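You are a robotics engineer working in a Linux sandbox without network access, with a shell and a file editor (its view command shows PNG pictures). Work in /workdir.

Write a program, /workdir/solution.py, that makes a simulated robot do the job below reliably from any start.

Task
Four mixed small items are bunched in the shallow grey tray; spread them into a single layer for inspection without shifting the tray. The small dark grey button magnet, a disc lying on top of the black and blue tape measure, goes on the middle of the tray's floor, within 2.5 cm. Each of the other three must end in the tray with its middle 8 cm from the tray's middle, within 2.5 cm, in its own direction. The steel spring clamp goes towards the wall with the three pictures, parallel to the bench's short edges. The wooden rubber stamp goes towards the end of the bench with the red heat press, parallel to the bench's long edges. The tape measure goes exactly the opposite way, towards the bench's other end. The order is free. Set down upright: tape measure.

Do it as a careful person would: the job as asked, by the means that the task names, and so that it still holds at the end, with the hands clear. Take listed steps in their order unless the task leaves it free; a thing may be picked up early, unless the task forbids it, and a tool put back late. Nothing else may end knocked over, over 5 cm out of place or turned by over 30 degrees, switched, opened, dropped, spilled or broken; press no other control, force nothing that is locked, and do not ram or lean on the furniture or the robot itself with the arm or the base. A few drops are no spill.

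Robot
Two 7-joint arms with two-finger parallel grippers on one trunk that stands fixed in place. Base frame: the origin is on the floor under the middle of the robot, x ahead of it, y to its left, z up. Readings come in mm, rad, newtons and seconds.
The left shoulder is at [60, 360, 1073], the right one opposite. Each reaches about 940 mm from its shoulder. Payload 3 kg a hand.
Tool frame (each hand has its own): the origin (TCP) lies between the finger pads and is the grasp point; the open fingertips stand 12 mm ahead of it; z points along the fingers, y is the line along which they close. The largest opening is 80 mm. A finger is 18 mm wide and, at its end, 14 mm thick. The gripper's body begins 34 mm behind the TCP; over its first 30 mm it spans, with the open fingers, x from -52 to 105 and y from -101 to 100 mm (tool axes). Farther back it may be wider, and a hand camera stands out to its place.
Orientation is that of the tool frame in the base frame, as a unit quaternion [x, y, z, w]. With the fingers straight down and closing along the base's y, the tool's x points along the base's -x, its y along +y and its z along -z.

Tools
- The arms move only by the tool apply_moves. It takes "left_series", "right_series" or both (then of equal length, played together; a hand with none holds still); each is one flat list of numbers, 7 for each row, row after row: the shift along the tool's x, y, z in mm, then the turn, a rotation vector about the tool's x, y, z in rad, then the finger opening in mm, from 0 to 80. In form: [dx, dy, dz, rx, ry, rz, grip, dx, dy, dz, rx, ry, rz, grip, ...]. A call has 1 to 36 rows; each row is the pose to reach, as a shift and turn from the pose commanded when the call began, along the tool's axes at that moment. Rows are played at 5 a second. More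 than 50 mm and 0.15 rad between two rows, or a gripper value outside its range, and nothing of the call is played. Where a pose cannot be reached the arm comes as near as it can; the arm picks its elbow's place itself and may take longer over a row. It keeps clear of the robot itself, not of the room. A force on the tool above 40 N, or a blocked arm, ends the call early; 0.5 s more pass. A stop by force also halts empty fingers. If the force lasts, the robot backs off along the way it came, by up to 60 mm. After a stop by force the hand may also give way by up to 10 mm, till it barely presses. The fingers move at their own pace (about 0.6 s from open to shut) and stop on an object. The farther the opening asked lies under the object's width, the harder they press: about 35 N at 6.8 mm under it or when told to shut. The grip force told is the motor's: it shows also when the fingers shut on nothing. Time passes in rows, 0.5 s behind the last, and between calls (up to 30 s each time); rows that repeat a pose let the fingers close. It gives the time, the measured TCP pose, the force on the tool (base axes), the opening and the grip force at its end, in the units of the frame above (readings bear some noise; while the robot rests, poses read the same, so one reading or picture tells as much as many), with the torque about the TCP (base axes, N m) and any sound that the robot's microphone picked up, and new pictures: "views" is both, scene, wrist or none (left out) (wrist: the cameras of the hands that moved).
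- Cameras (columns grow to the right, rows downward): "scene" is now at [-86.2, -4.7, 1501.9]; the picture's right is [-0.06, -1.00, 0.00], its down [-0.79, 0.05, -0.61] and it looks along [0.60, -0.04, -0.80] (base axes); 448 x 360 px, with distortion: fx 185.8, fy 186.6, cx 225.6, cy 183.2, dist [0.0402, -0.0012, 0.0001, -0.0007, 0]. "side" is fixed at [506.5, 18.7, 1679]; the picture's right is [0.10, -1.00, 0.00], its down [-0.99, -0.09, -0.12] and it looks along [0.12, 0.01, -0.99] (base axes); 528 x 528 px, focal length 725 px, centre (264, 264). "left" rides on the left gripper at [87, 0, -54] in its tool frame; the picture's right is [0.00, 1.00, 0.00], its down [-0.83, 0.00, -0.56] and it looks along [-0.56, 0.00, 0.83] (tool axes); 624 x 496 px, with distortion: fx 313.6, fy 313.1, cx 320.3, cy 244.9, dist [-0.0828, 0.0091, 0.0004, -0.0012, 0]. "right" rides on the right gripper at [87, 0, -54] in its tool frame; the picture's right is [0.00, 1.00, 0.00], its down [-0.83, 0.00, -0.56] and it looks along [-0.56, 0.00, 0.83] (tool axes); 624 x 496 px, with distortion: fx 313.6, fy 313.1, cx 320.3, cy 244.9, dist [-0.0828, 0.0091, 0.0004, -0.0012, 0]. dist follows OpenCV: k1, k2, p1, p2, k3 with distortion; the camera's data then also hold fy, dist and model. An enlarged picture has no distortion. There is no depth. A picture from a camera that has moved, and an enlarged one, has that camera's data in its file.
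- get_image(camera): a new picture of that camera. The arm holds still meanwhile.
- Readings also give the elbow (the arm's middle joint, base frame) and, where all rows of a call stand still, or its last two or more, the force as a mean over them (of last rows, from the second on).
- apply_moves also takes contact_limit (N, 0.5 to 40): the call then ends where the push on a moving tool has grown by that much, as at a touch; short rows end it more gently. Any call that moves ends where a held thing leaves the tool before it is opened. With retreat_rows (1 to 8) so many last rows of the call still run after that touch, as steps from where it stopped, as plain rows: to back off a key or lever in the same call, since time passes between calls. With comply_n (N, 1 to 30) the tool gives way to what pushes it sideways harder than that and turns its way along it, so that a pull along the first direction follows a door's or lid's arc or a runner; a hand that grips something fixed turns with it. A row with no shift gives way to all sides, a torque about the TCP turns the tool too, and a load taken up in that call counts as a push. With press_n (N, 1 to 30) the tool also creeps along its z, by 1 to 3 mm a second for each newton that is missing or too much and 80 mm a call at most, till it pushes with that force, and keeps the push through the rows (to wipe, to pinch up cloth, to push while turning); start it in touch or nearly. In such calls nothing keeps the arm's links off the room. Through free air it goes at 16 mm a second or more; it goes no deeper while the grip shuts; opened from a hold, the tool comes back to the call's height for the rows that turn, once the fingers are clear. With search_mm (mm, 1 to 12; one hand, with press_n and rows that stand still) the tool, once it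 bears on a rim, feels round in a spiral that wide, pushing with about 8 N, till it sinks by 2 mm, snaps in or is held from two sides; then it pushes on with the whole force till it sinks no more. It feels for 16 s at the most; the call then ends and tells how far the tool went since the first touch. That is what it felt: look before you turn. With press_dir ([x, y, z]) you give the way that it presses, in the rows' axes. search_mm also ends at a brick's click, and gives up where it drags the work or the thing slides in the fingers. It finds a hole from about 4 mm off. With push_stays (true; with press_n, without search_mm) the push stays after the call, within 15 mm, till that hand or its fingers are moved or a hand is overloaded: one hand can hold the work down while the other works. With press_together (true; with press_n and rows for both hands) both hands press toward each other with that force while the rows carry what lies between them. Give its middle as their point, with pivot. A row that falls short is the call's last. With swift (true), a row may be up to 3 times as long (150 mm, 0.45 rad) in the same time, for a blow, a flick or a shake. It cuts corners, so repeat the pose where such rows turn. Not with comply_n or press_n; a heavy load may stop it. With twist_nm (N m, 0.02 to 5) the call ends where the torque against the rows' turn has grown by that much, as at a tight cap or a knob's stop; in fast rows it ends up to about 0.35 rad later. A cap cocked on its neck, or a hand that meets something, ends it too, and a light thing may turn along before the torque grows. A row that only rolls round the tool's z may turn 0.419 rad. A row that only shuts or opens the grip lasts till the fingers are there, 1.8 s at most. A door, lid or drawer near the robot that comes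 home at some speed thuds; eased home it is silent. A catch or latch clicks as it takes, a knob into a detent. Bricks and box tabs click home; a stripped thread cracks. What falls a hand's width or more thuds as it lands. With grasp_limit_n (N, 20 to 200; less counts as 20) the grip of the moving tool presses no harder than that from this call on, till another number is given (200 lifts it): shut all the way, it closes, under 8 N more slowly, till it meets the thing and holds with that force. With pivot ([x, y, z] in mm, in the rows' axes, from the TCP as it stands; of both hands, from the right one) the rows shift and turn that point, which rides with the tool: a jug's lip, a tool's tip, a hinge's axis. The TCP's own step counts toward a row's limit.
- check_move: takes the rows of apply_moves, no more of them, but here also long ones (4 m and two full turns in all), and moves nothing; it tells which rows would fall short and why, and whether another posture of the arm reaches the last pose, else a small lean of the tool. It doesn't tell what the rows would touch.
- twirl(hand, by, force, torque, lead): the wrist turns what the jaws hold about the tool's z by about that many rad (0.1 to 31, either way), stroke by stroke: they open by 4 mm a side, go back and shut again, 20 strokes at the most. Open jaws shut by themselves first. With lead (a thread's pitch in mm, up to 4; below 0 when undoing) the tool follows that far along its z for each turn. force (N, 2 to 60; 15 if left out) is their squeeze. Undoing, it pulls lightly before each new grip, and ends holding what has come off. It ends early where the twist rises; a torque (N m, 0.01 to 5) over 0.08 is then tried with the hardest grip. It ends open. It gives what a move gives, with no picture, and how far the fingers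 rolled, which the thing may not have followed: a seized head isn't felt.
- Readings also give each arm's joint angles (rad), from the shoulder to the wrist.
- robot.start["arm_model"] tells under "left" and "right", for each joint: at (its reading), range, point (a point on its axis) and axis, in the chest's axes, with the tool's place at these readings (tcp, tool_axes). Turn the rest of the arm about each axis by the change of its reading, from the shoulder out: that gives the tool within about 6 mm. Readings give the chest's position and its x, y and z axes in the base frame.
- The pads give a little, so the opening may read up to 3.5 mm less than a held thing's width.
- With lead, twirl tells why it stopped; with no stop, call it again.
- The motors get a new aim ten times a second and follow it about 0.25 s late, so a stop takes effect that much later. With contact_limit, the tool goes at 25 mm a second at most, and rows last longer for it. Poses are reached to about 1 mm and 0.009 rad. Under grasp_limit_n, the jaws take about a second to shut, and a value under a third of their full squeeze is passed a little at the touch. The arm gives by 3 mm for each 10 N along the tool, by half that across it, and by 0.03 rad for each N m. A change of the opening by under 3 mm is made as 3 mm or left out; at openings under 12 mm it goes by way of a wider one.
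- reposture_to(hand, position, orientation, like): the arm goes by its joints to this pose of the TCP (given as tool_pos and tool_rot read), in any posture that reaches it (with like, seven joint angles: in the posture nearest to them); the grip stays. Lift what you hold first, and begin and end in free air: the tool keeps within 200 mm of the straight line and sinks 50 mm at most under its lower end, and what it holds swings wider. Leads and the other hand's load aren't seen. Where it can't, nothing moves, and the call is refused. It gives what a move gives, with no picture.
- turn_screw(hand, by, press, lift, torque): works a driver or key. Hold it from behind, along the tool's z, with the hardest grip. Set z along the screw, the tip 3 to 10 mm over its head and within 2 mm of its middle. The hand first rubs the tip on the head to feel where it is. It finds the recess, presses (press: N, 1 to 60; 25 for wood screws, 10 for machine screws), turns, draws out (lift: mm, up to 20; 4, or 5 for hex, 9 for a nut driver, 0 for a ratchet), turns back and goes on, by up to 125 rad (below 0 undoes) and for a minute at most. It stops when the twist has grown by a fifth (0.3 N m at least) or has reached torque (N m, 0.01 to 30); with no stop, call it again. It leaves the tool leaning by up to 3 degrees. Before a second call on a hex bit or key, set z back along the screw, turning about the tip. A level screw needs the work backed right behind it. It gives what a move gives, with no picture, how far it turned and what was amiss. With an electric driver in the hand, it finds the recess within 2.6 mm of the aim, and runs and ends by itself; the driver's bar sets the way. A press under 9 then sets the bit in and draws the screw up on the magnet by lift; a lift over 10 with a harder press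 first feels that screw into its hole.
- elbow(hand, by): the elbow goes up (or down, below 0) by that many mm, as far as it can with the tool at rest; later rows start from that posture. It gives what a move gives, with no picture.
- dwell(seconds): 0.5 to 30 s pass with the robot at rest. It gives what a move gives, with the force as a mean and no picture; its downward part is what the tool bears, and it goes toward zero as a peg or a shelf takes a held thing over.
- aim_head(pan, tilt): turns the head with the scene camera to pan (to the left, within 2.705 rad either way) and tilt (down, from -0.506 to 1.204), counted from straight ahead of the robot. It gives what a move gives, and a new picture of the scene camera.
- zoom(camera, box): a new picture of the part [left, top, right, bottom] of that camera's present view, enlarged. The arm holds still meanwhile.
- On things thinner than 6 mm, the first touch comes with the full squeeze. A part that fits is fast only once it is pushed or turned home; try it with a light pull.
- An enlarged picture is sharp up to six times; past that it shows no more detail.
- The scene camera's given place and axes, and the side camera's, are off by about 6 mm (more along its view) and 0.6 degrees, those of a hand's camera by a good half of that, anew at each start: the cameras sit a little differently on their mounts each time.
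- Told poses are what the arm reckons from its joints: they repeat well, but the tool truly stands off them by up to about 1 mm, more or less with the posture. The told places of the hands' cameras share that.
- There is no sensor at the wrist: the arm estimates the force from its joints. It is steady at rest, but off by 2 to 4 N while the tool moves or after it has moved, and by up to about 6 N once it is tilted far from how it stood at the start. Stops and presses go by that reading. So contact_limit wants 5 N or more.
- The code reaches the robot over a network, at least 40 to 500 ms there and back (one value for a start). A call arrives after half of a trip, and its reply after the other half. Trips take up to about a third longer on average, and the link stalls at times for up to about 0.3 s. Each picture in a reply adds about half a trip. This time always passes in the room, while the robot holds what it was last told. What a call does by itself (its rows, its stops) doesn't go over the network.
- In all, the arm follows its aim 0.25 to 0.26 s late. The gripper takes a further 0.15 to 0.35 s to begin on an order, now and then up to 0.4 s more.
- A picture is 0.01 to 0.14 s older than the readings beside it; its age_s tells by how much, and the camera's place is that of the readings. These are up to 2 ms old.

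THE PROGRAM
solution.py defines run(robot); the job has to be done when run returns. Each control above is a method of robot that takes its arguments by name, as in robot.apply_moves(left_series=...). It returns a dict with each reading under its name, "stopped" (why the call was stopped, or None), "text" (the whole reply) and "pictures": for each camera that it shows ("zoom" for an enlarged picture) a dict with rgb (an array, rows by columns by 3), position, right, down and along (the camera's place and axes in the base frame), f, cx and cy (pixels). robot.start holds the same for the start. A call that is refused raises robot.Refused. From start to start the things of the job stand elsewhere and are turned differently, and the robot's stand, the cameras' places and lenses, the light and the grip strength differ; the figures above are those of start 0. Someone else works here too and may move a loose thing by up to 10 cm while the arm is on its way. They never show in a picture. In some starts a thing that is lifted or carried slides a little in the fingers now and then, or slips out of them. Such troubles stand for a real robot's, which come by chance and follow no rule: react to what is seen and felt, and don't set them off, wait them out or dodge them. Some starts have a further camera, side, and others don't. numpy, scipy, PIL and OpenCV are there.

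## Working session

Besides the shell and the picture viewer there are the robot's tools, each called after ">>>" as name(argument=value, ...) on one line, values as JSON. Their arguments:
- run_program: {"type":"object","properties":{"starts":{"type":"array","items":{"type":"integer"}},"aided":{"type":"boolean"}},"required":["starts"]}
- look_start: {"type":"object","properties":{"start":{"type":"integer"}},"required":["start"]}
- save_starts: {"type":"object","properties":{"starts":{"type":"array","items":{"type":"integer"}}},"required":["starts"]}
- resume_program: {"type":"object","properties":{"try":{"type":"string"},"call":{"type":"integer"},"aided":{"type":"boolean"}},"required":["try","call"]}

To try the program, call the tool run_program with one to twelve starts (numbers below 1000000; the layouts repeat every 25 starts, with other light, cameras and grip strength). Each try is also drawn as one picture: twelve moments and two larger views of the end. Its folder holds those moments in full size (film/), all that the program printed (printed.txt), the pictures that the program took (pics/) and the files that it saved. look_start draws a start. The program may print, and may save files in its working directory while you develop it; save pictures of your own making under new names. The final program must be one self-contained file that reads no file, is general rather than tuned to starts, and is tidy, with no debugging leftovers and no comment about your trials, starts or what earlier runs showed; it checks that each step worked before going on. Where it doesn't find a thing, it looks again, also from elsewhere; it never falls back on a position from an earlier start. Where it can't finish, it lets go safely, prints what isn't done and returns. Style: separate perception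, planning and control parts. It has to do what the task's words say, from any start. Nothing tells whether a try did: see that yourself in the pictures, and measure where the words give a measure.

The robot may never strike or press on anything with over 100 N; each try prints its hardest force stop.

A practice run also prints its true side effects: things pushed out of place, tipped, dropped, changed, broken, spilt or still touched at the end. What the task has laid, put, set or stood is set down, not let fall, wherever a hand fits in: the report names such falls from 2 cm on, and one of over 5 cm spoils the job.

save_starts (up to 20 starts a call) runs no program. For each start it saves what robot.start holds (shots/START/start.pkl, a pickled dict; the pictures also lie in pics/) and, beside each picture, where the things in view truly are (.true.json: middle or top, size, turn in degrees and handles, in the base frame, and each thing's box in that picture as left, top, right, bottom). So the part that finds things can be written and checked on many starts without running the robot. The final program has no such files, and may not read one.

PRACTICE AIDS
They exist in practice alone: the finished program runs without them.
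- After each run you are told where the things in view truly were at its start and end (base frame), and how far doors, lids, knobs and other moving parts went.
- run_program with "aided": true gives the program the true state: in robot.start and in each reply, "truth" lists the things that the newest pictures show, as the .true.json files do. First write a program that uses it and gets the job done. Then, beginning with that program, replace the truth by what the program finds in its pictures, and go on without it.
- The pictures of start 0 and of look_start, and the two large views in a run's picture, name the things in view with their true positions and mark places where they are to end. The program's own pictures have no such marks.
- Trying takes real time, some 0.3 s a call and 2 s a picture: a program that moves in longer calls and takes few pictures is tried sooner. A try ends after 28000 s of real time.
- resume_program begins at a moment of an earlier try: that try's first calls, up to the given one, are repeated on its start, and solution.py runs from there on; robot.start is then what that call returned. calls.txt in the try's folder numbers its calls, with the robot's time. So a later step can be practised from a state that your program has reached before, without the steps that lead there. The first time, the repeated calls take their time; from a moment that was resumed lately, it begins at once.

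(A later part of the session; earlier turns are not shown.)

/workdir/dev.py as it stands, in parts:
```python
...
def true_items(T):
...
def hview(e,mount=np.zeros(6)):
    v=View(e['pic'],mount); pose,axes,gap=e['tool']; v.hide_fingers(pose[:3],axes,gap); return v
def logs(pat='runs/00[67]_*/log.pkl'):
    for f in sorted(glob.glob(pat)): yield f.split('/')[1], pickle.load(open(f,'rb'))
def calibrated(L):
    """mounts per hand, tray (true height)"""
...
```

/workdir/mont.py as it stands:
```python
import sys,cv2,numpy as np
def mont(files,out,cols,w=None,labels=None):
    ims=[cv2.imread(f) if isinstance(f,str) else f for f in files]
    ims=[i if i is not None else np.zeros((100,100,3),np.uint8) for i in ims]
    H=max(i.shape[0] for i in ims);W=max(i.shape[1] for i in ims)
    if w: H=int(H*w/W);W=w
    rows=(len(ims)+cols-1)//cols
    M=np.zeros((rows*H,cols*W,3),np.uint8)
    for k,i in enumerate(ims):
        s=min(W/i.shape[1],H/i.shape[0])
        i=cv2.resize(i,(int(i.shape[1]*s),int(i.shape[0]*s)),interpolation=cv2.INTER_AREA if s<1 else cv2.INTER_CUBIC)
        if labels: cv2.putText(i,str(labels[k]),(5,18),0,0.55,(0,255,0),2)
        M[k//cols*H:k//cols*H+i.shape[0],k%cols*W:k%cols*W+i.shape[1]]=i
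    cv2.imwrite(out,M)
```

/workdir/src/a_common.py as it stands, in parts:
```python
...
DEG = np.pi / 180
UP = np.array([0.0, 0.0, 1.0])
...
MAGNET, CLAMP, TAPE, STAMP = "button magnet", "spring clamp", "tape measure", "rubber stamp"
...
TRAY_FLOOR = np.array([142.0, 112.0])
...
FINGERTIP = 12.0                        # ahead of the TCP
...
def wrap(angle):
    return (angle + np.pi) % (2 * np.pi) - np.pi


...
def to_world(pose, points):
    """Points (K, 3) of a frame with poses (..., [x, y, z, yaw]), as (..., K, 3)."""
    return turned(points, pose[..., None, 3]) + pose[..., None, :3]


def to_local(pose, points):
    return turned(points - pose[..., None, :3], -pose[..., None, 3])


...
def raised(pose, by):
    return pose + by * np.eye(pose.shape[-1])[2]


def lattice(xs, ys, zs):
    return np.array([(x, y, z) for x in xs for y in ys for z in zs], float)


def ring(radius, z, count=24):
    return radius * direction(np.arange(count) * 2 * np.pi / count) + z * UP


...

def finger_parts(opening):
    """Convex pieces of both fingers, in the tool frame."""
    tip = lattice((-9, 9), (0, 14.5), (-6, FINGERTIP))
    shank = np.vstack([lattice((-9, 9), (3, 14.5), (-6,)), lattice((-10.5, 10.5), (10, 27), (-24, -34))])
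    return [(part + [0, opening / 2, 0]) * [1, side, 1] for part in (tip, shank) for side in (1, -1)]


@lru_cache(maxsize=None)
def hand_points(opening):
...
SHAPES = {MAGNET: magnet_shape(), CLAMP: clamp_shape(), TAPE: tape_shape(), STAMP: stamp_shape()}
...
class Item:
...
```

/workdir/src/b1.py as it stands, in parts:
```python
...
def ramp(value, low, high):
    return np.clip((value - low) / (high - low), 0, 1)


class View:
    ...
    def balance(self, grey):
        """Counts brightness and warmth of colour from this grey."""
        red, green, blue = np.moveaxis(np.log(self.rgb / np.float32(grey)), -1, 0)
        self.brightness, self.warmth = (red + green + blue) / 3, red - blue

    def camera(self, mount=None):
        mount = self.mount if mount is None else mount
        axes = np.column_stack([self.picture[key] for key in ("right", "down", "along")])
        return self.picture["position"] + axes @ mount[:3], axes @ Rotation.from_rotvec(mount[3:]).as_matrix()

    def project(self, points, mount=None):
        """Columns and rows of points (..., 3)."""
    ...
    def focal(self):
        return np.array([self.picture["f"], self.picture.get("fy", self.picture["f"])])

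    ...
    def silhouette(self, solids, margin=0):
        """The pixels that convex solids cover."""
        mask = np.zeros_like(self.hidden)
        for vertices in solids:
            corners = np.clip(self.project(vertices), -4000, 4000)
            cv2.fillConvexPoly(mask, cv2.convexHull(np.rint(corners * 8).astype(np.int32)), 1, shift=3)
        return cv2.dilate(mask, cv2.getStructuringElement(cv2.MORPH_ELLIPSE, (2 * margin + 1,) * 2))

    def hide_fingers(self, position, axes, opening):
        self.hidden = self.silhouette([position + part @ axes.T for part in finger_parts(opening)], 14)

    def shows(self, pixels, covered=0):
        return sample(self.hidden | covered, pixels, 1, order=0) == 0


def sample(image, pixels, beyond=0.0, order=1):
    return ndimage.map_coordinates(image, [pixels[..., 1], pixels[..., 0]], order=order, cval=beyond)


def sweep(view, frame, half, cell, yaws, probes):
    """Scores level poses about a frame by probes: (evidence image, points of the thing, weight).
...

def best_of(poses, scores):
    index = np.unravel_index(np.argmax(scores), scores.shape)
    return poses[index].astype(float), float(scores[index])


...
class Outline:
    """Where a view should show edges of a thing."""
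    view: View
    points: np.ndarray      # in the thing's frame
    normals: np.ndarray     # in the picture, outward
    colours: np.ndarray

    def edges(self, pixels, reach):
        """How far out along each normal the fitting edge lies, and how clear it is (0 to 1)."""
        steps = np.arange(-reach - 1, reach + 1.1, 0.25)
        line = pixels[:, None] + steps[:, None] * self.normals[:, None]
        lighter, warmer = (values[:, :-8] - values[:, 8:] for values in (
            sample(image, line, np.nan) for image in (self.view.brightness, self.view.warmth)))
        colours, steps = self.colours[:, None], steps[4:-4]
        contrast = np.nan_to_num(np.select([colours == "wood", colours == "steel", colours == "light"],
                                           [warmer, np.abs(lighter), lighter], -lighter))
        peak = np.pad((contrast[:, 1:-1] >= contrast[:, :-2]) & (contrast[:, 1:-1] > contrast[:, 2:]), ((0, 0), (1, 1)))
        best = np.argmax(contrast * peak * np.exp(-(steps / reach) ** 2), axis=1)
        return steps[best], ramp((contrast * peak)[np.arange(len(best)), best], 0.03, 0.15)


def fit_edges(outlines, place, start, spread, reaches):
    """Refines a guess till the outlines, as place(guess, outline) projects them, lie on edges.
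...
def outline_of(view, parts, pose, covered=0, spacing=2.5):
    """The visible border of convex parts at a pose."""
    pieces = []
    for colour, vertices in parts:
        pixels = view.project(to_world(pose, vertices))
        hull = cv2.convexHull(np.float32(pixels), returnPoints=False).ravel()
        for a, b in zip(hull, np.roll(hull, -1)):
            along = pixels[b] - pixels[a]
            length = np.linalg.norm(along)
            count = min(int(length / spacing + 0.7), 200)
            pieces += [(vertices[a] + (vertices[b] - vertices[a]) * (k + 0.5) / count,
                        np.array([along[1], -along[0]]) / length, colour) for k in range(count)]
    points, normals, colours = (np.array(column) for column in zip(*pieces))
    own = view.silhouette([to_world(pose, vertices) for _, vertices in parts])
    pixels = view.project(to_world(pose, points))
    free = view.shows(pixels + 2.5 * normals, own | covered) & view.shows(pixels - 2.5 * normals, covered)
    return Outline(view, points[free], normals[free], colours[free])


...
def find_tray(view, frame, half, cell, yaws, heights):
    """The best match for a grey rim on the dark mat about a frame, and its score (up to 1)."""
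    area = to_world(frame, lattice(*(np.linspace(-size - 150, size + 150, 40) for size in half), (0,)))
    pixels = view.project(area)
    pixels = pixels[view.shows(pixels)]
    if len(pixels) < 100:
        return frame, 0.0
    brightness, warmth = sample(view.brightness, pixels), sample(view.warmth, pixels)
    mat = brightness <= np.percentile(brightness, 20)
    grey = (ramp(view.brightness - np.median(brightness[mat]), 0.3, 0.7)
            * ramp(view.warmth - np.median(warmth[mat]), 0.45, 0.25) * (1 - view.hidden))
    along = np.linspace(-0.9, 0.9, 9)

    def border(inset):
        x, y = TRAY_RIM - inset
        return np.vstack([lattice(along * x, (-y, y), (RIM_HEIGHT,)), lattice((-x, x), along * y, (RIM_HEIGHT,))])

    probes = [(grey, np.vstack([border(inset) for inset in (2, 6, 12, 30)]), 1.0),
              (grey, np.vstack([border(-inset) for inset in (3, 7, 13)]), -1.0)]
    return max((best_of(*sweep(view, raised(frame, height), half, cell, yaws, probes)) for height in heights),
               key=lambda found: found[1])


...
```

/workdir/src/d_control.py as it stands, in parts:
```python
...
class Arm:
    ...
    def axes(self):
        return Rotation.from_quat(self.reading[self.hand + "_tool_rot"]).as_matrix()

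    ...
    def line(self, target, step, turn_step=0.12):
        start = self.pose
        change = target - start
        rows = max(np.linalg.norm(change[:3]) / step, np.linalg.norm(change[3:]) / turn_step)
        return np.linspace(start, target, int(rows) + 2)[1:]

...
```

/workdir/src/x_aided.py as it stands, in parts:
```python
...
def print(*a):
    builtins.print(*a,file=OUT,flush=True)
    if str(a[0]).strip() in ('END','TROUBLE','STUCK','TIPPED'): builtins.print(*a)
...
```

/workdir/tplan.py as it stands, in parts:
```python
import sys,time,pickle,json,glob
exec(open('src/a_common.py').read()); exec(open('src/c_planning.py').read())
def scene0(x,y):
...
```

View /workdir/v/p0.png

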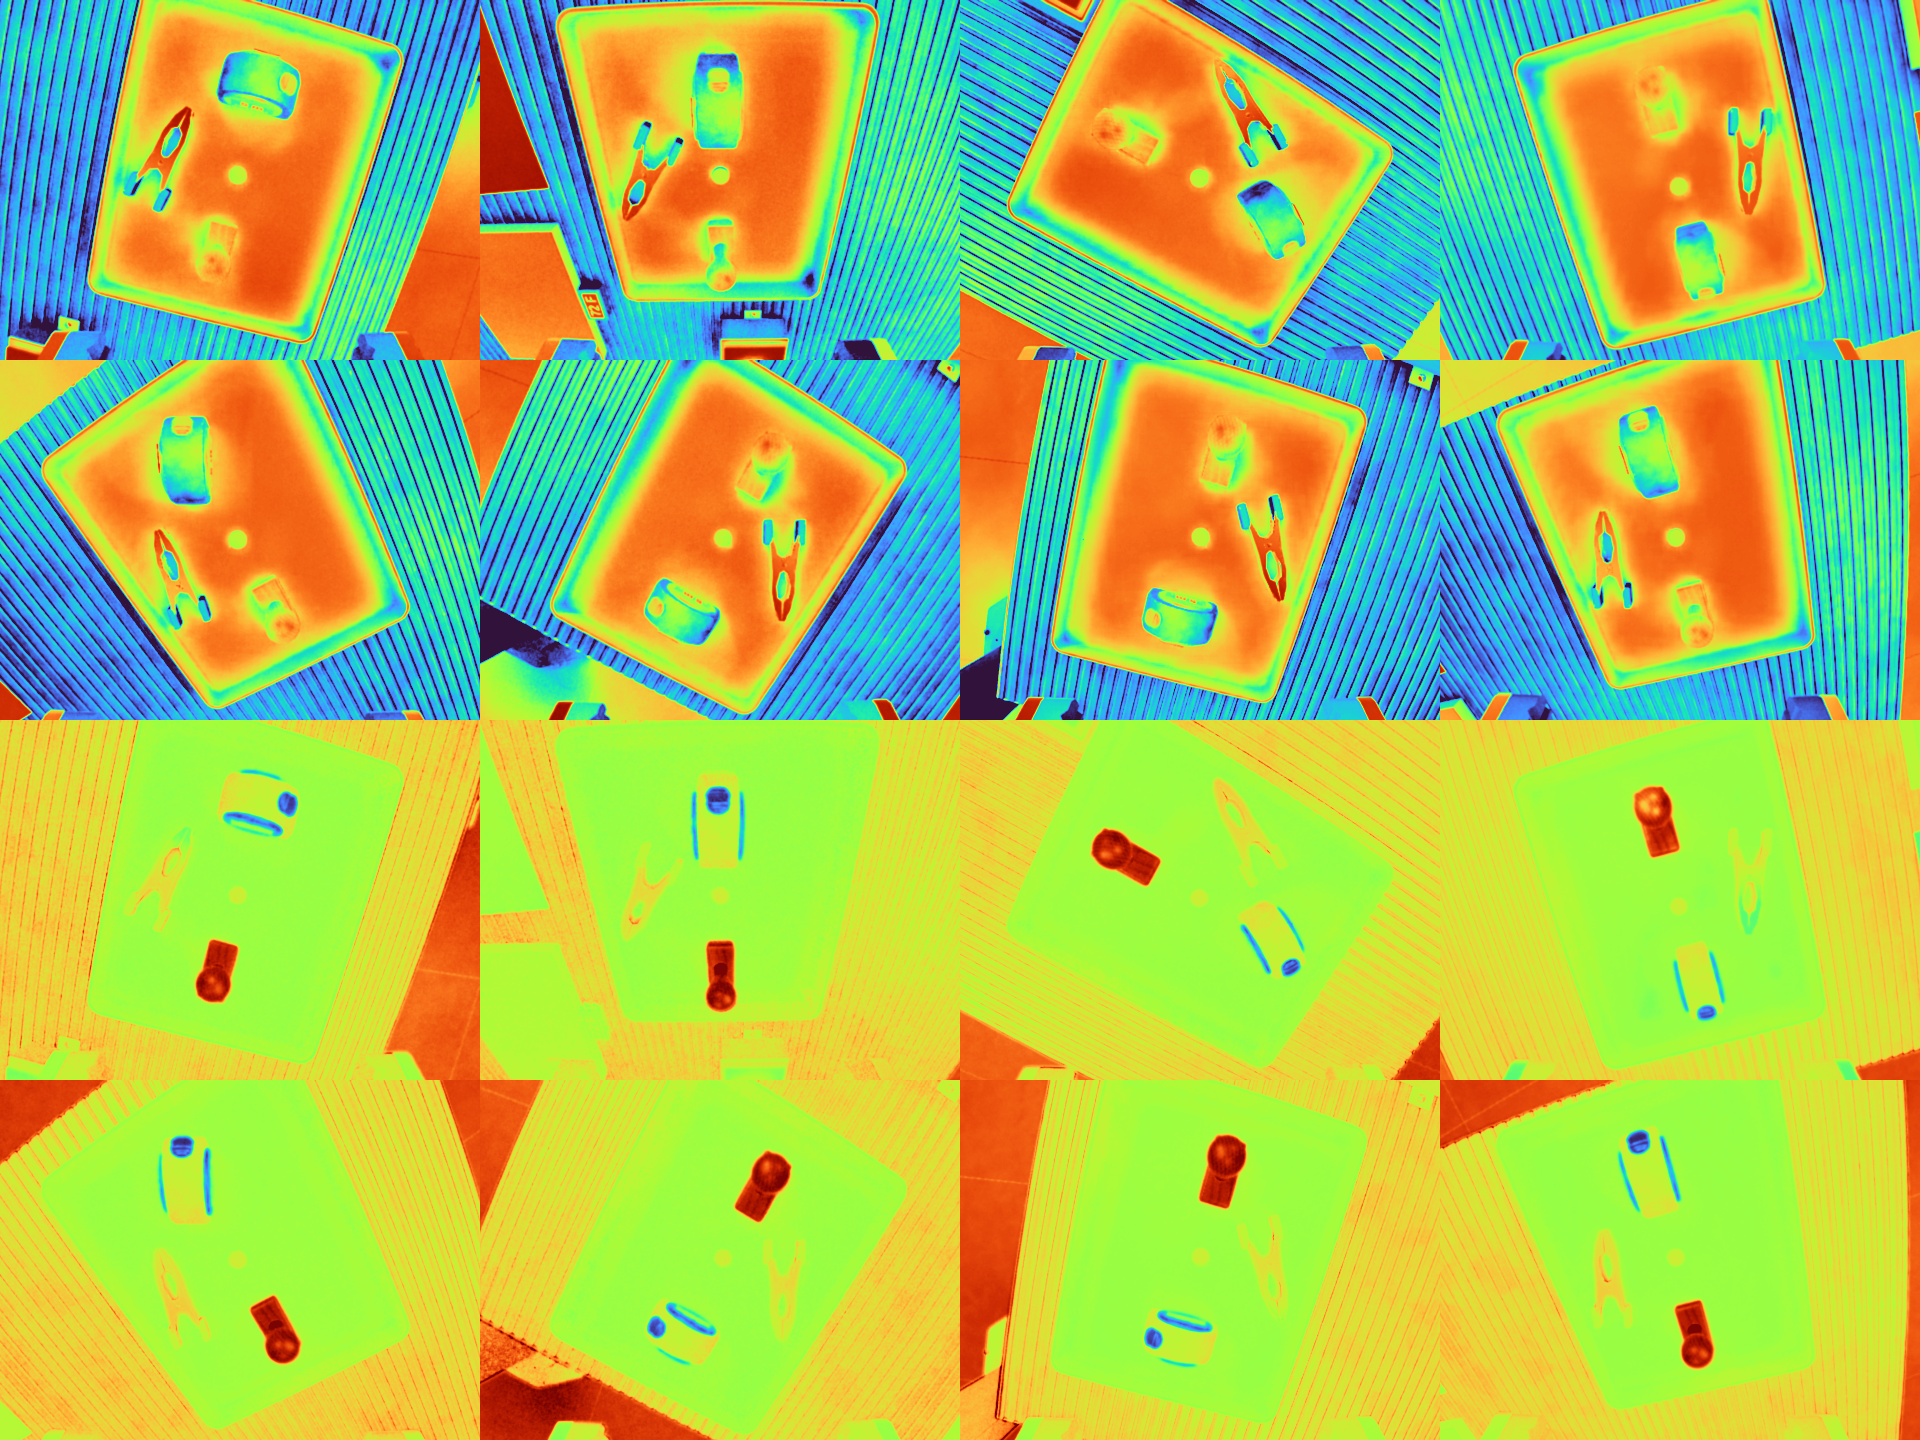

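```bash
cd /workdir && python3 - <<'E'
s=open('src/b1.py').read()
s=s.replace('''def best_of(poses, scores):
    index = np.unravel_index(np.argmax(scores), scores.shape)
    return poses[index].astype(float), float(scores[index])
''','''def best_of(poses, scores, count, apart=12.0):
    """The best poses that differ clearly from each other, with their scores."""
    poses, scores, found = poses.reshape(-1, 4), scores.ravel(), []
    order = np.argsort(-scores)[:4000]
    while len(order) and len(found) < count:
        pose = poses[order[0]]
        found.append((pose.astype(float), float(scores[order[0]])))
        distance = np.linalg.norm(poses[order, :2] - pose[:2], axis=1) + 25 * np.abs(wrap(poses[order, 3] - pose[3]))
        order = order[distance > apart]
    return found
''')
s=s.replace('''    return max((best_of(*sweep(view, raised(frame, height), half, cell, yaws, probes)) for height in heights),
               key=lambda found: found[1])
''','''    return max((best_of(*sweep(view, raised(frame, height), half, cell, yaws, probes), 1)[0] for height in heights),
               key=lambda found: found[1])
''')
s=s.replace('''        self.hidden = self.silhouette([position + part @ axes.T for part in finger_parts(opening)], 14)''',
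'''        self.hidden = self.silhouette([position + part @ axes.T for part in hand_solids(opening)], 7)''')
open('src/b1.py','w').write(s)
s=open('src/a_common.py').read()
a=s.index('def finger_parts'); b=s.index('@lru_cache')
s=s[:a]+'''def hand_solids(opening):
    """Convex pieces of the hand that its own camera sees, in the tool frame."""
    tip = lattice((-10, 10), (-1, 15), (-6, FINGERTIP))
    shank = np.vstack([lattice((-10, 10), (0, 15), (-6,)), lattice((-11, 11), (4, 29), (-24, -36))])
    fingers = [(part + [0, opening / 2, 0]) * [1, side, 1] for part in (tip, shank) for side in (1, -1)]
    return fingers + [lattice((-19, 19), (y, y + 20), (-34, -50)) for y in range(-100, 100, 20)]


'''+s[b:]
open('src/a_common.py','w').write(s)
E
cat > src/b2.py <<'E'


# ----------------------------------------------------------------------------- the items

@dataclass
class Sighting:
    item: Item
    on_edges: float     # share of its visible outline that lies on edges
    visible: float      # share of its outline that nothing hides
    colour: float       # how well its colours match, up to 1

    @property
    def quality(self):
        return self.on_edges * min(self.colour, 1.0) * min(self.visible + 0.3, 1.0)


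def solids(items):
    return [to_world(item.pose, vertices) for item in items for _, vertices in item.shape.parts]


class TrayView:
    """Finds items in one view of the tray."""

    def __init__(self, view, tray):
        self.view, self.tray = view, tray
        floor = view.project(to_world(tray, lattice(np.arange(-120, 121, 8), np.arange(-88, 89, 8), (0,))))
        floor = floor[view.shows(floor)]
        if len(floor):
            view.balance([np.median(sample(view.rgb[..., band], floor)) for band in range(3)])

    def probes(self, name, support, covered):
        """Where an item shows which colours."""
        view = self.view
        free = np.float32(1 - (view.hidden | covered))
        wood, blue = ramp(view.warmth, 0.25, 0.45) * free, ramp(view.warmth, -0.08, -0.3) * free
        dark, bright = ramp(view.brightness, -0.3, -0.6) * free, ramp(view.brightness, -0.4, -0.15) * free
        if name == STAMP:
            base = lattice(np.linspace(-28, 28, 7), (-12.5, 12.5), (5, 17))
            beside = np.vstack([lattice((-28, -20, 20, 28), (-21, 21), (10,)), lattice((-36, 36), (-9, 9), (10,))])
            return [(wood, base, 0.7), (wood, ring(13, 60, 12), 0.5), (wood, beside, -0.4)]
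        if name == TAPE:
            top = np.vstack([lattice((x,), (-11, 0, 11), (z,)) for x, z in ((-30, 46), (-20, 58), (0, 64), (31, 40))])
            plates = np.vstack([lattice((-x, x), (-17.5, 17.5), (z,)) for x, z in ((6, 55), (16, 50), (22, 42))])
            return [(blue, lattice((17, 22, 26), (-5, 0, 5), (60,)), 0.5), (blue, plates, 0.3),
                    (dark * (1 - blue), top, 0.35), (blue, top, -0.3)]
        if name == CLAMP:
            metal = np.maximum(ramp(view.warmth, 0.04, 0.1), ramp(view.brightness, 0.05, 0.2)) * bright * (1 - wood)
            body = np.vstack([lattice((-2, 4, 10), (-7, 0, 7), (17,)), lattice((-45, -40), (-2, 2), (17,)),
                              lattice((-28, -20, -12), (-9, 9), (17,))])
            return [(dark, lattice((29, 35, 41, 47), (-16, 16), (17,)), 0.5), (metal, body, 0.45),
                    (dark, lattice((-28, -22, -16), (0,), (17,)), 0.25),
                    (dark, lattice((32, 40, 48), (0,), (17,)), -0.1), (dark, lattice((58,), (-16, 16), (17,)), -0.1)]
        face = np.vstack([ring(3, 5, 4), ring(7, 5, 10)])
        if support:
            lighter = ramp(view.brightness, -0.75, -0.35) * free * (1 - blue)
            return [(lighter, face, 2.5), (lighter, ring(11, 5, 14), -2.5)]
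        darker = ramp(view.brightness, 0.0, -0.5)
        return [(darker * free, face, 1.5), (darker * free, ring(13, 3, 14), -1.5),
                (ramp(view.warmth, 0.0, 0.08) * free * (1 - wood), face, 0.3)]

    def fit(self, item, others):
        """The item with its pose refined against the edges nearby."""
        view, pose = self.view, item.pose
        covered = view.silhouette(solids(other for other in others if other.name != item.support
                                         and other.support != item.name), 1)
        parts = [("light", ring(9, 5))] if item.support else item.shape.parts
        scale = view.focal[0] / np.linalg.norm(view.camera()[0] - pose[:3])
        on_edges = 0.0
        for reaches in ((5 * scale, 3 * scale), (2.5, 2.5)):
            outline = outline_of(view, parts, pose, covered)
            if len(outline.points) < 8:
                return Sighting(item, 0.0, 0.0, 0.0)
            pose, on_edges = fit_edges([outline], lambda at, line: view.project(to_world(at, line.points)),
                                       pose, (6, 6, 1e-3, 0.2), reaches)
        colour = sum(weight * sample(evidence, view.project(to_world(pose, points))).mean()
                     for evidence, points, weight in self.probes(item.name, item.support, covered))
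        return Sighting(replace(item, pose=pose), on_edges, outline.visible, colour)

    def search(self, name, others, support=None):
        """The best sighting of an item anywhere on the tray's floor, or on top of another item."""
        covered = self.view.silhouette(solids(other for other in others if other is not support), 2)
        probes = self.probes(name, support, covered)
        yaws = {MAGNET: [0.0], STAMP: np.arange(0, 180, 10) * DEG}.get(name, np.arange(0, 360, 8) * DEG)
        if support:
            poses, scores = sweep(self.view, raised(support.pose, support.shape.height), (16, 12), 1.0, yaws, probes)
        else:
            poses, scores = sweep(self.view, self.tray, TRAY_FLOOR - 8, 2.0, yaws, probes)
        sightings = [self.fit(Item(name, SHAPES[name], pose, support and support.name), others)
                     for pose, _ in best_of(poses, scores, 4)]
        return max(sightings, key=lambda sighting: sighting.quality)
E
python3 - <<'E'
s=open('/workdir/src/b1.py').read()
s=s.replace('''    colours: np.ndarray

''','''    colours: np.ndarray
    visible: float          # share of the whole outline

''')
s=s.replace('''    free = view.shows(pixels + 2.5 * normals, own | covered) & view.shows(pixels - 2.5 * normals, covered)
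    return Outline(view, points[free], normals[free], colours[free])''','''    border = sample(own, pixels + 2.5 * normals, order=0) == 0
    free = border & view.shows(pixels + 2.5 * normals, covered) & view.shows(pixels - 2.5 * normals, covered)
    return Outline(view, points[free], normals[free], colours[free], free.sum() / max(border.sum(), 1))''')
open('/workdir/src/b1.py','w').write(s)
E
cat > t4.py <<'E'
from dev import *
R=[]
def err(it,tr):
    d=to_local(tr.pose,it.pose[None,:3])[0]; a=wrap(it.pose[3]-tr.pose[3])
    if it.name==STAMP: a=wrap(2*a)/2
    if it.name==MAGNET: a=0; d=it.pose[:3]-tr.pose[:3]
    return np.array([d[0],d[1],a/DEG])
for name,L in logs():
    tray,mounts=calibrated(L)
    for k,e in enumerate(L):
        if e['cam']=='scene': continue
        t0=time.time()
        tv=TrayView(hview(e,mounts[e['cam']]),tray); its=true_items(e['truth']); found=[]
        for n in (STAMP,TAPE,CLAMP):
            s=tv.search(n,found); R.append((name[9:],k,e['tag'][:6],n,True,s,err(s.item,its[n])))
            found.append(s.item if np.abs(R[-1][-1]).max()<8 else its[n])
        for sup in (None,found[1]):
            s=tv.search(MAGNET,found,sup); R.append((name[9:],k,e['tag'][:6],MAGNET+(' top' if sup else ''),bool(sup)==bool(its[MAGNET].support),s,err(s.item,its[MAGNET])))
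    print(name,time.time()-t0)
pickle.dump([(*r[:5],np.array([r[5].on_edges,r[5].visible,r[5].colour,r[5].quality]),r[6]) for r in R],open('/tmp/R.pkl','wb'))
E
cat > t4s.py <<'E'
import pickle,numpy as np
np.set_printoptions(precision=2,suppress=True,linewidth=170)
R=pickle.load(open('/tmp/R.pkl','rb'))
for n in sorted({r[3] for r in R}):
    for tags in (('calib','survey'),('hover ',)):
        rr=[r for r in R if r[3]==n and r[2] in tags]
        good=[r for r in rr if r[4] and np.abs(r[6][:2]).max()<5 and abs(r[6][2])<7]; bad=[r for r in rr if not any(r is g for g in good)]
        E=np.array([r[6] for r in good]); Q=np.array([r[5] for r in good])
        print(n,tags[-1],'good',len(good),'of',sum(r[4] for r in rr),'mean',E.mean(0),'sd',E.std(0),'max',np.abs(E).max(0),'| Q p5',np.percentile(Q,5,axis=0),'med',np.median(Q,axis=0))
        for r in sorted(good,key=lambda r:r[5][3])[:2]: print('      low ',r[:3],r[5],r[6])
        for r in sorted(bad,key=lambda r:-r[5][3])[:3]: print('      BAD ',r[:3],r[4],r[5],r[6])
E
time python3 t4.py | tail -3; python3 t4s.py
```

```text
007_start106 0.37670183181762695
007_start108 0.4918556213378906
007_start7 0.37157773971557617
button magnet survey good 72 of 72 mean [ 0.3  -0.19  0.  ] sd [0.86 0.65 0.  ] max [1.77 1.3  0.  ] | Q p5 [1.  1.  1.3 1. ] med [1.   1.   1.54 1.  ]
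      low  ('108', 17, 'survey') [0.96 1.   1.5  0.96] [ 0.44 -0.18  0.  ]
      low  ('108', 11, 'survey') [0.98 1.   1.48 0.98] [ 0.22 -1.09  0.  ]
      BAD  ('104', 2, 'calib') False [0.3  0.62 0.72 0.2 ] [103.3   75.39   0.  ]
      BAD  ('113', 3, 'calib') False [0.34 0.65 0.61 0.19] [106.25  77.97   0.  ]
      BAD  ('103', 2, 'calib') False [0.32 0.62 0.52 0.15] [102.08  73.48   0.  ]
button magnet hover  good 49 of 58 mean [ 0.32 -0.26  0.  ] sd [1.33 0.8  0.  ] max [4.35 2.45 0.  ] | Q p5 [0.97 0.57 0.71 0.57] med [1.   1.   1.42 1.  ]
      low  ('7', 6, 'hover ') [0.24 0.54 0.67 0.14] [-4.   -2.45  0.  ]
      low  ('108', 14, 'hover ') [0.3  0.57 0.77 0.2 ] [-4.35 -1.71  0.  ]
      BAD  ('120', 11, 'hover ') True [0.39 0.6  0.6  0.21] [ 35.09 201.85   0.  ]
      BAD  ('103', 4, 'hover ') False [0.23 0.82 0.83 0.19] [-26.13 -33.11   0.  ]
      BAD  ('103', 6, 'hover ') True [0.21 0.7  0.8  0.17] [-170.44  -67.25    0.  ]
button magnet top survey good 33 of 33 mean [0.2  0.19 0.  ] sd [0.84 0.75 0.  ] max [1.55 1.36 0.  ] | Q p5 [0.94 1.   1.58 0.94] med [0.98 1.   1.75 0.98]
      low  ('120', 1, 'calib') [0.86 1.   1.63 0.86] [-0.33  0.49  0.  ]
      low  ('100', 3, 'calib') [0.93 1.   1.76 0.93] [0.52 1.36 0.  ]
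      BAD  ('103', 9, 'survey') False [0.4  1.   0.66 0.26] [-175.48  -65.05    0.  ]
      BAD  ('100', 15, 'survey') False [0.32 1.   0.77 0.25] [-53.28 -47.48   0.  ]
      BAD  ('102', 9, 'survey') False [0.34 1.   0.71 0.24] [12.13 40.3   0.  ]
button magnet top hover  good 11 of 11 mean [0.63 0.46 0.  ] sd [1.03 0.84 0.  ] max [2.24 1.76 0.  ] | Q p5 [0.59 1.   0.94 0.56] med [0.61 1.   1.16 0.61]
      low  ('120', 4, 'hover ') [0.61 1.   0.86 0.52] [-0.45  0.43  0.  ]
      low  ('103', 4, 'hover ') [0.59 1.   1.24 0.59] [1.38 1.76 0.  ]
      BAD  ('120', 13, 'hover ') False [0.47 1.   1.04 0.47] [ 74.   145.97   0.  ]
      BAD  ('100', 10, 'hover ') False [0.46 1.   1.1  0.46] [-182.79  -93.55    0.  ]
      BAD  ('106', 14, 'hover ') False [0.44 0.66 1.02 0.42] [-49.85 -64.27   0.  ]
rubber stamp survey good 105 of 105 mean [-0.56  0.15  1.91] sd [0.81 0.97 1.71] max [2.99 1.97 3.84] | Q p5 [0.74 1.   1.07 0.74] med [0.84 1.   1.13 0.83]
      low  ('106', 2, 'calib') [0.71 1.   1.13 0.71] [0.33 0.64 3.12]
      low  ('120', 6, 'calib') [0.72 1.   1.09 0.72] [-0.68 -0.22 -2.33]
rubber stamp hover  good 56 of 69 mean [-0.16  0.01  0.23] sd [1.09 1.19 2.28] max [3.89 3.29 6.47] | Q p5 [0.54 0.5  0.46 0.22] med [0.68 1.   1.01 0.68]
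      low  ('104', 8, 'hover ') [0.63 0.3  0.16 0.06] [ 0.48 -0.25  0.82]
      low  ('7', 16, 'hover ') [0.61 0.29 0.3  0.11] [-1.23  0.14  0.16]
      BAD  ('7', 8, 'hover ') True [0.57 0.36 0.32 0.12] [-1.17 -1.97  8.3 ]
      BAD  ('106', 8, 'hover ') True [0.49 0.31 0.21 0.06] [ 2.16 -2.28 11.55]
      BAD  ('120', 15, 'hover ') True [0.17 0.74 0.35 0.06] [-24.15  29.01 -73.15]
spring clamp survey good 105 of 105 mean [ 1.34 -1.    0.01] sd [0.96 0.85 0.45] max [3.86 2.6  1.21] | Q p5 [0.71 1.   0.94 0.66] med [0.84 1.   1.16 0.83]
      low  ('101', 5, 'survey') [0.76 1.   0.79 0.6 ] [ 2.43 -1.39 -0.11]
      low  ('103', 13, 'survey') [0.61 1.   1.04 0.61] [-0.7  -1.57 -0.98]
spring clamp hover  good 57 of 69 mean [ 0.9  -0.8  -0.28] sd [1.81 0.94 0.89] max [4.88 2.67 3.25] | Q p5 [0.45 0.88 0.77 0.41] med [0.64 1.   1.09 0.61]
      low  ('100', 14, 'hover ') [0.54 0.68 0.56 0.3 ] [ 1.6  -1.08 -1.28]
      low  ('120', 4, 'hover ') [0.42 1.   0.86 0.36] [-3.68 -1.29 -1.41]
      BAD  ('103', 10, 'hover ') True [0.6  1.   1.17 0.6 ] [ 7.05 -3.13 -0.12]
      BAD  ('103', 8, 'hover ') True [0.51 1.   0.87 0.44] [-6.6  -0.99  0.26]
      BAD  ('102', 14, 'hover ') True [0.48 1.   0.76 0.37] [ 7.06 -2.87 -0.14]
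tape measure survey good 105 of 105 mean [-0.19  0.37  0.02] sd [0.9  0.94 0.99] max [2.28 2.06 3.24] | Q p5 [0.47 1.   0.78 0.39] med [0.69 1.   0.89 0.59]
      low  ('108', 7, 'survey') [0.41 1.   0.79 0.33] [-0.44  2.06 -1.37]
      low  ('105', 7, 'survey') [0.43 1.   0.79 0.34] [ 0.27  1.65 -1.48]
tape measure hover  good 48 of 69 mean [-1.3   0.21 -0.32] sd [1.65 1.38 1.2 ] max [4.02 3.27 4.24] | Q p5 [0.48 0.82 0.82 0.4 ] med [0.7  1.   1.01 0.69]
      low  ('103', 8, 'hover ') [0.45 1.   0.84 0.37] [-0.09 -3.1  -2.85]
      low  ('104', 8, 'hover ') [0.47 1.   0.81 0.38] [ 1.49 -1.03 -2.43]
      BAD  ('113', 12, 'hover ') True [0.52 0.6  0.73 0.34] [  32.3    10.16 -135.18]
      BAD  ('100', 10, 'hover ') True [0.37 1.   0.88 0.33] [   5.08  -26.99 -175.27]
      BAD  ('106', 10, 'hover ') True [0.35 1.   0.87 0.31] [   1.97   -7.48 -113.64]
real	1m17.879s
user	1m18.106s
sys	0m0.196s
```

```bash
cd /workdir && cat >> dev.py <<'E'
def overlay(v,it,fit=None,size=130,out=440):
    c=v.project(it.pose[:3]+UP*it.shape.height/2); sc=v.focal[0]/np.linalg.norm(v.camera()[0]-it.pose[:3]-UP*it.shape.height/2)
    k=out/(size*sc); M=np.array([[k,0,out/2-k*c[0]],[0,k,out/2-k*c[1]]])
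    im=cv2.warpAffine(v.picture['rgb'][...,::-1].copy(),M,(out,out),flags=cv2.INTER_CUBIC)
    im=(255*(im/255.)**0.8).astype(np.uint8)
    for t,col in ((it,(0,255,0)),(fit,(0,0,255))):
        if t is None: continue
        parts=[("light", ring(9, 5))] if t.support else t.shape.parts
        o=outline_of(v,parts,t.pose)
        for p in v.project(to_world(t.pose,o.points))@M[:,:2].T+M[:,2]: cv2.circle(im,tuple(np.int32(np.rint(p))),1,col,-1)
    return im
E
cat > t5.py <<'E'
from dev import *
n={'t':TAPE,'s':STAMP,'c':CLAMP,'m':MAGNET}[sys.argv[1]]; ims=[]; lab=[]
for name,L in logs():
    if name[9:] not in sys.argv[2:]: continue
    tray,mounts=calibrated(L)
    for k,e in enumerate(L):
        if e['cam']=='scene' or k in (3,5,7,11,13): continue
        tv=TrayView(hview(e,mounts[e['cam']]),tray); its=true_items(e['truth'])
        s=tv.fit(its[n],[i for i in its.values() if i.name!=n])
        if s.visible>.8: ims.append(overlay(tv.view,its[n],s.item,size=50 if n==MAGNET else 125,out=460)); lab.append('%s %d %.2f'%(name[9:],k,s.on_edges))
mont(ims[:16],'v/p0.png',4,labels=lab)
E
python3 t5.py t 103 108 100
```

```text
(no output)
```

View /workdir/v/p0.png

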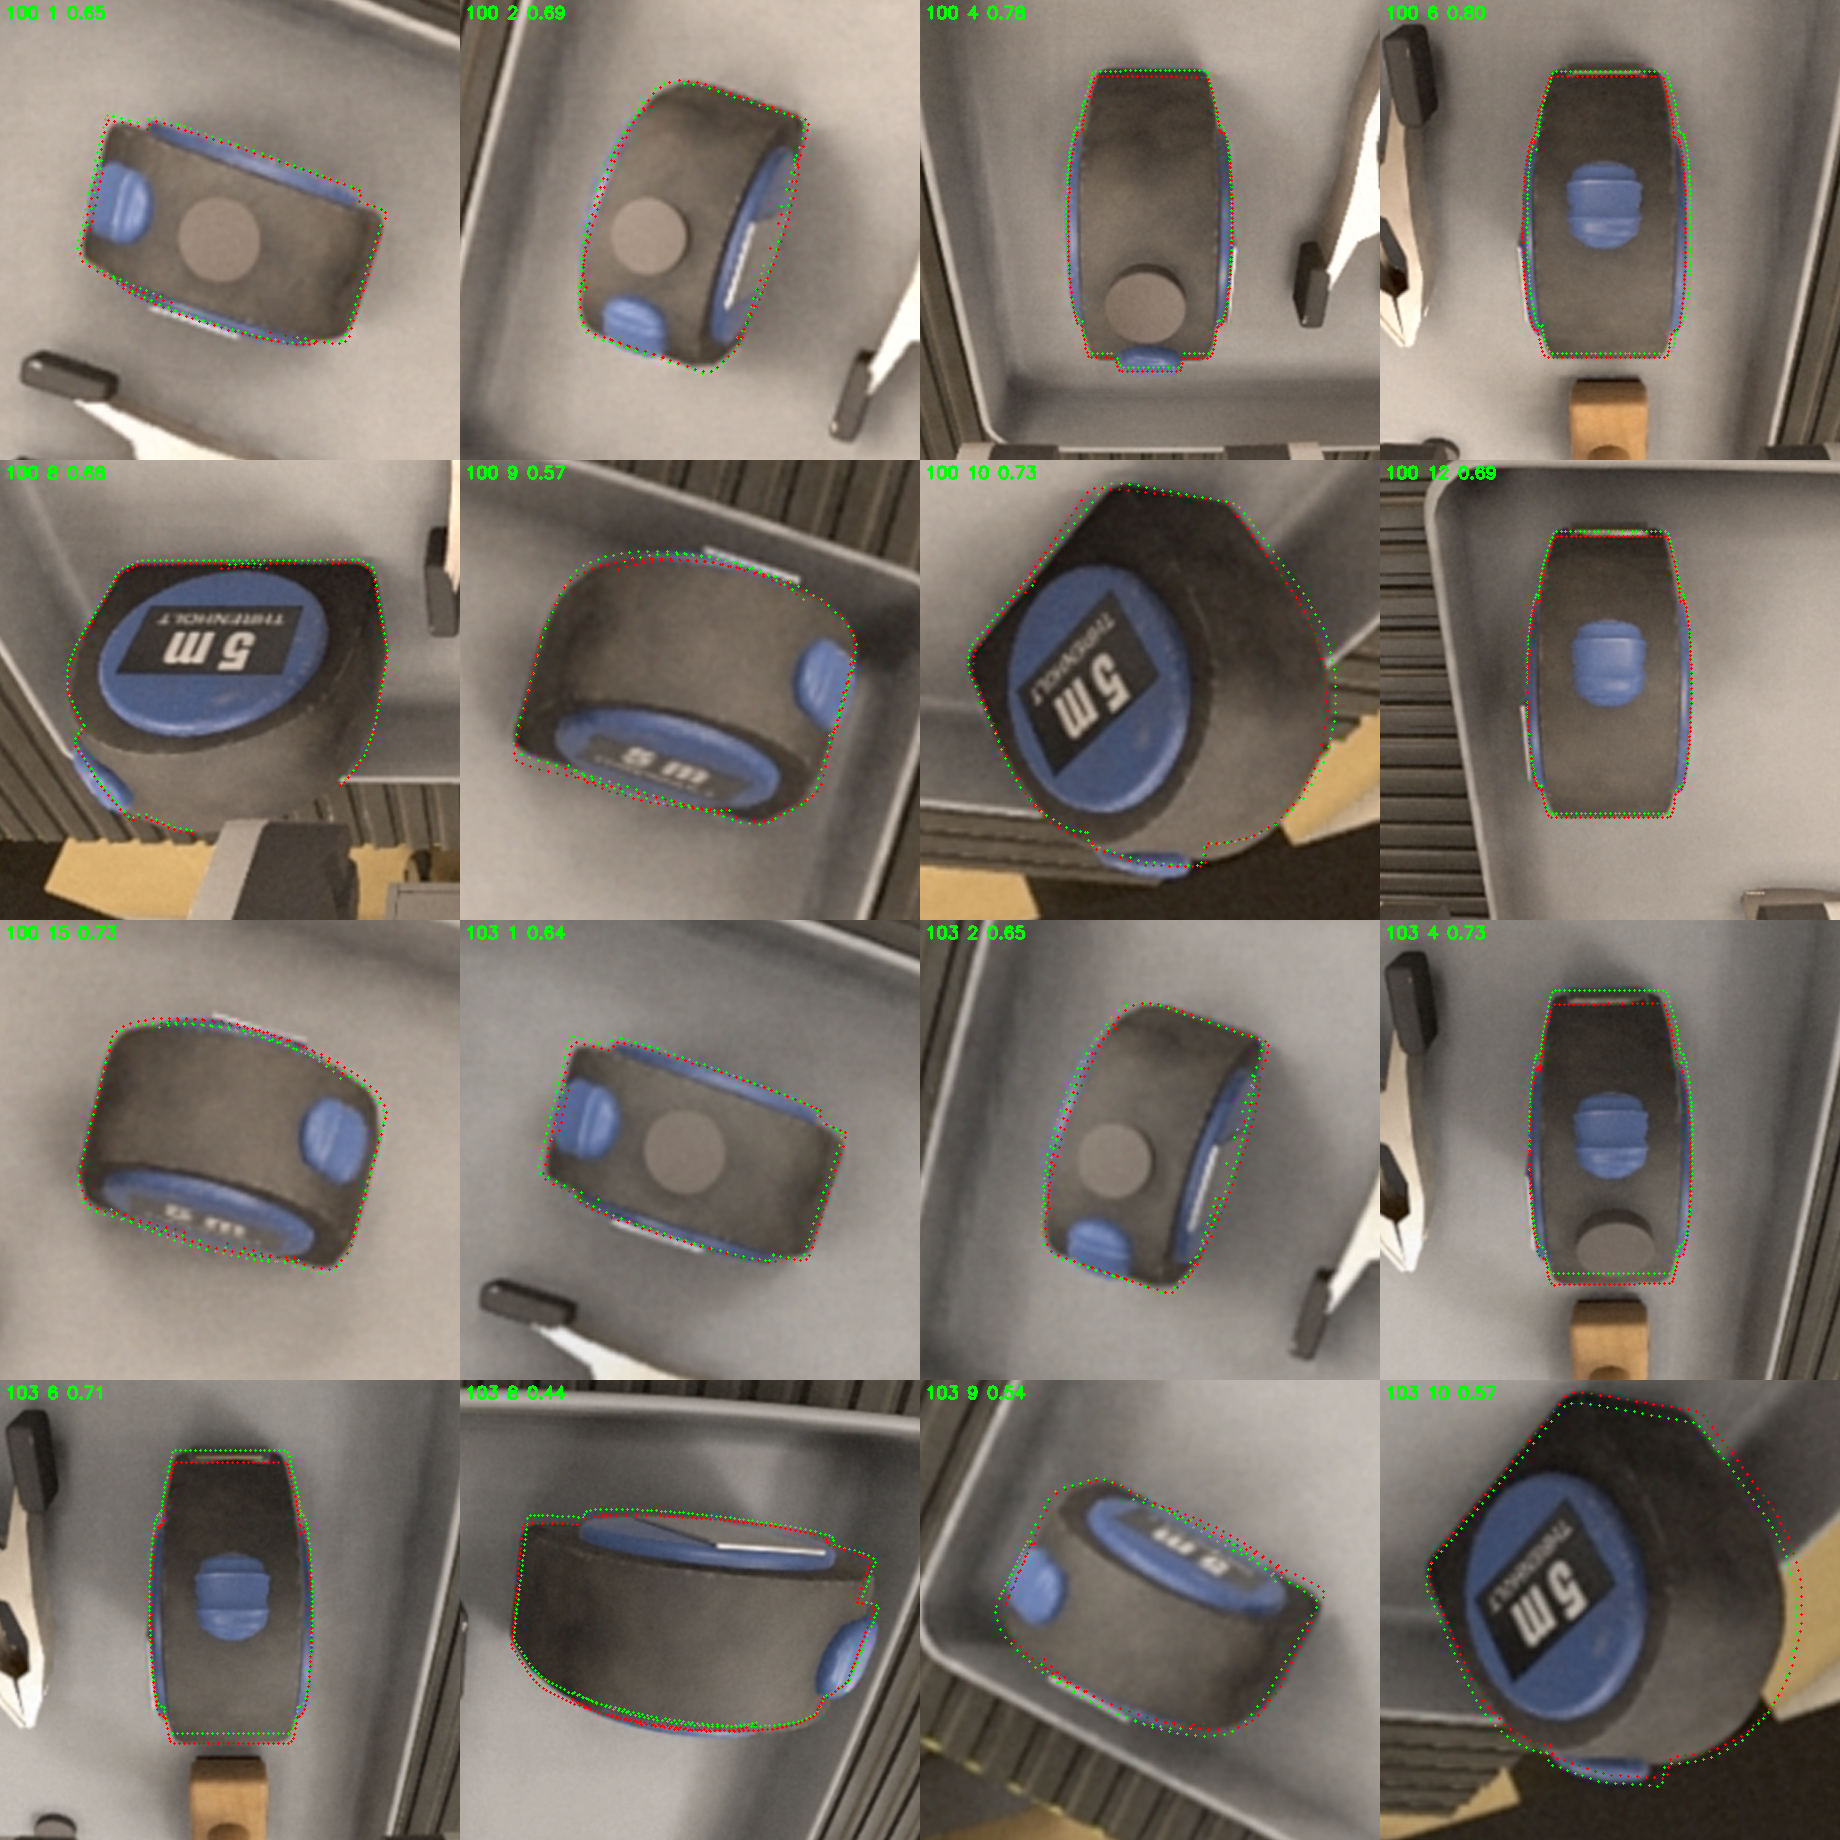

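```bash
cd /workdir && python3 t5.py s 103 101 100 && cp v/p0.png v/p1.png && python3 t5.py c 103 102 
```

```text
(no output)
```

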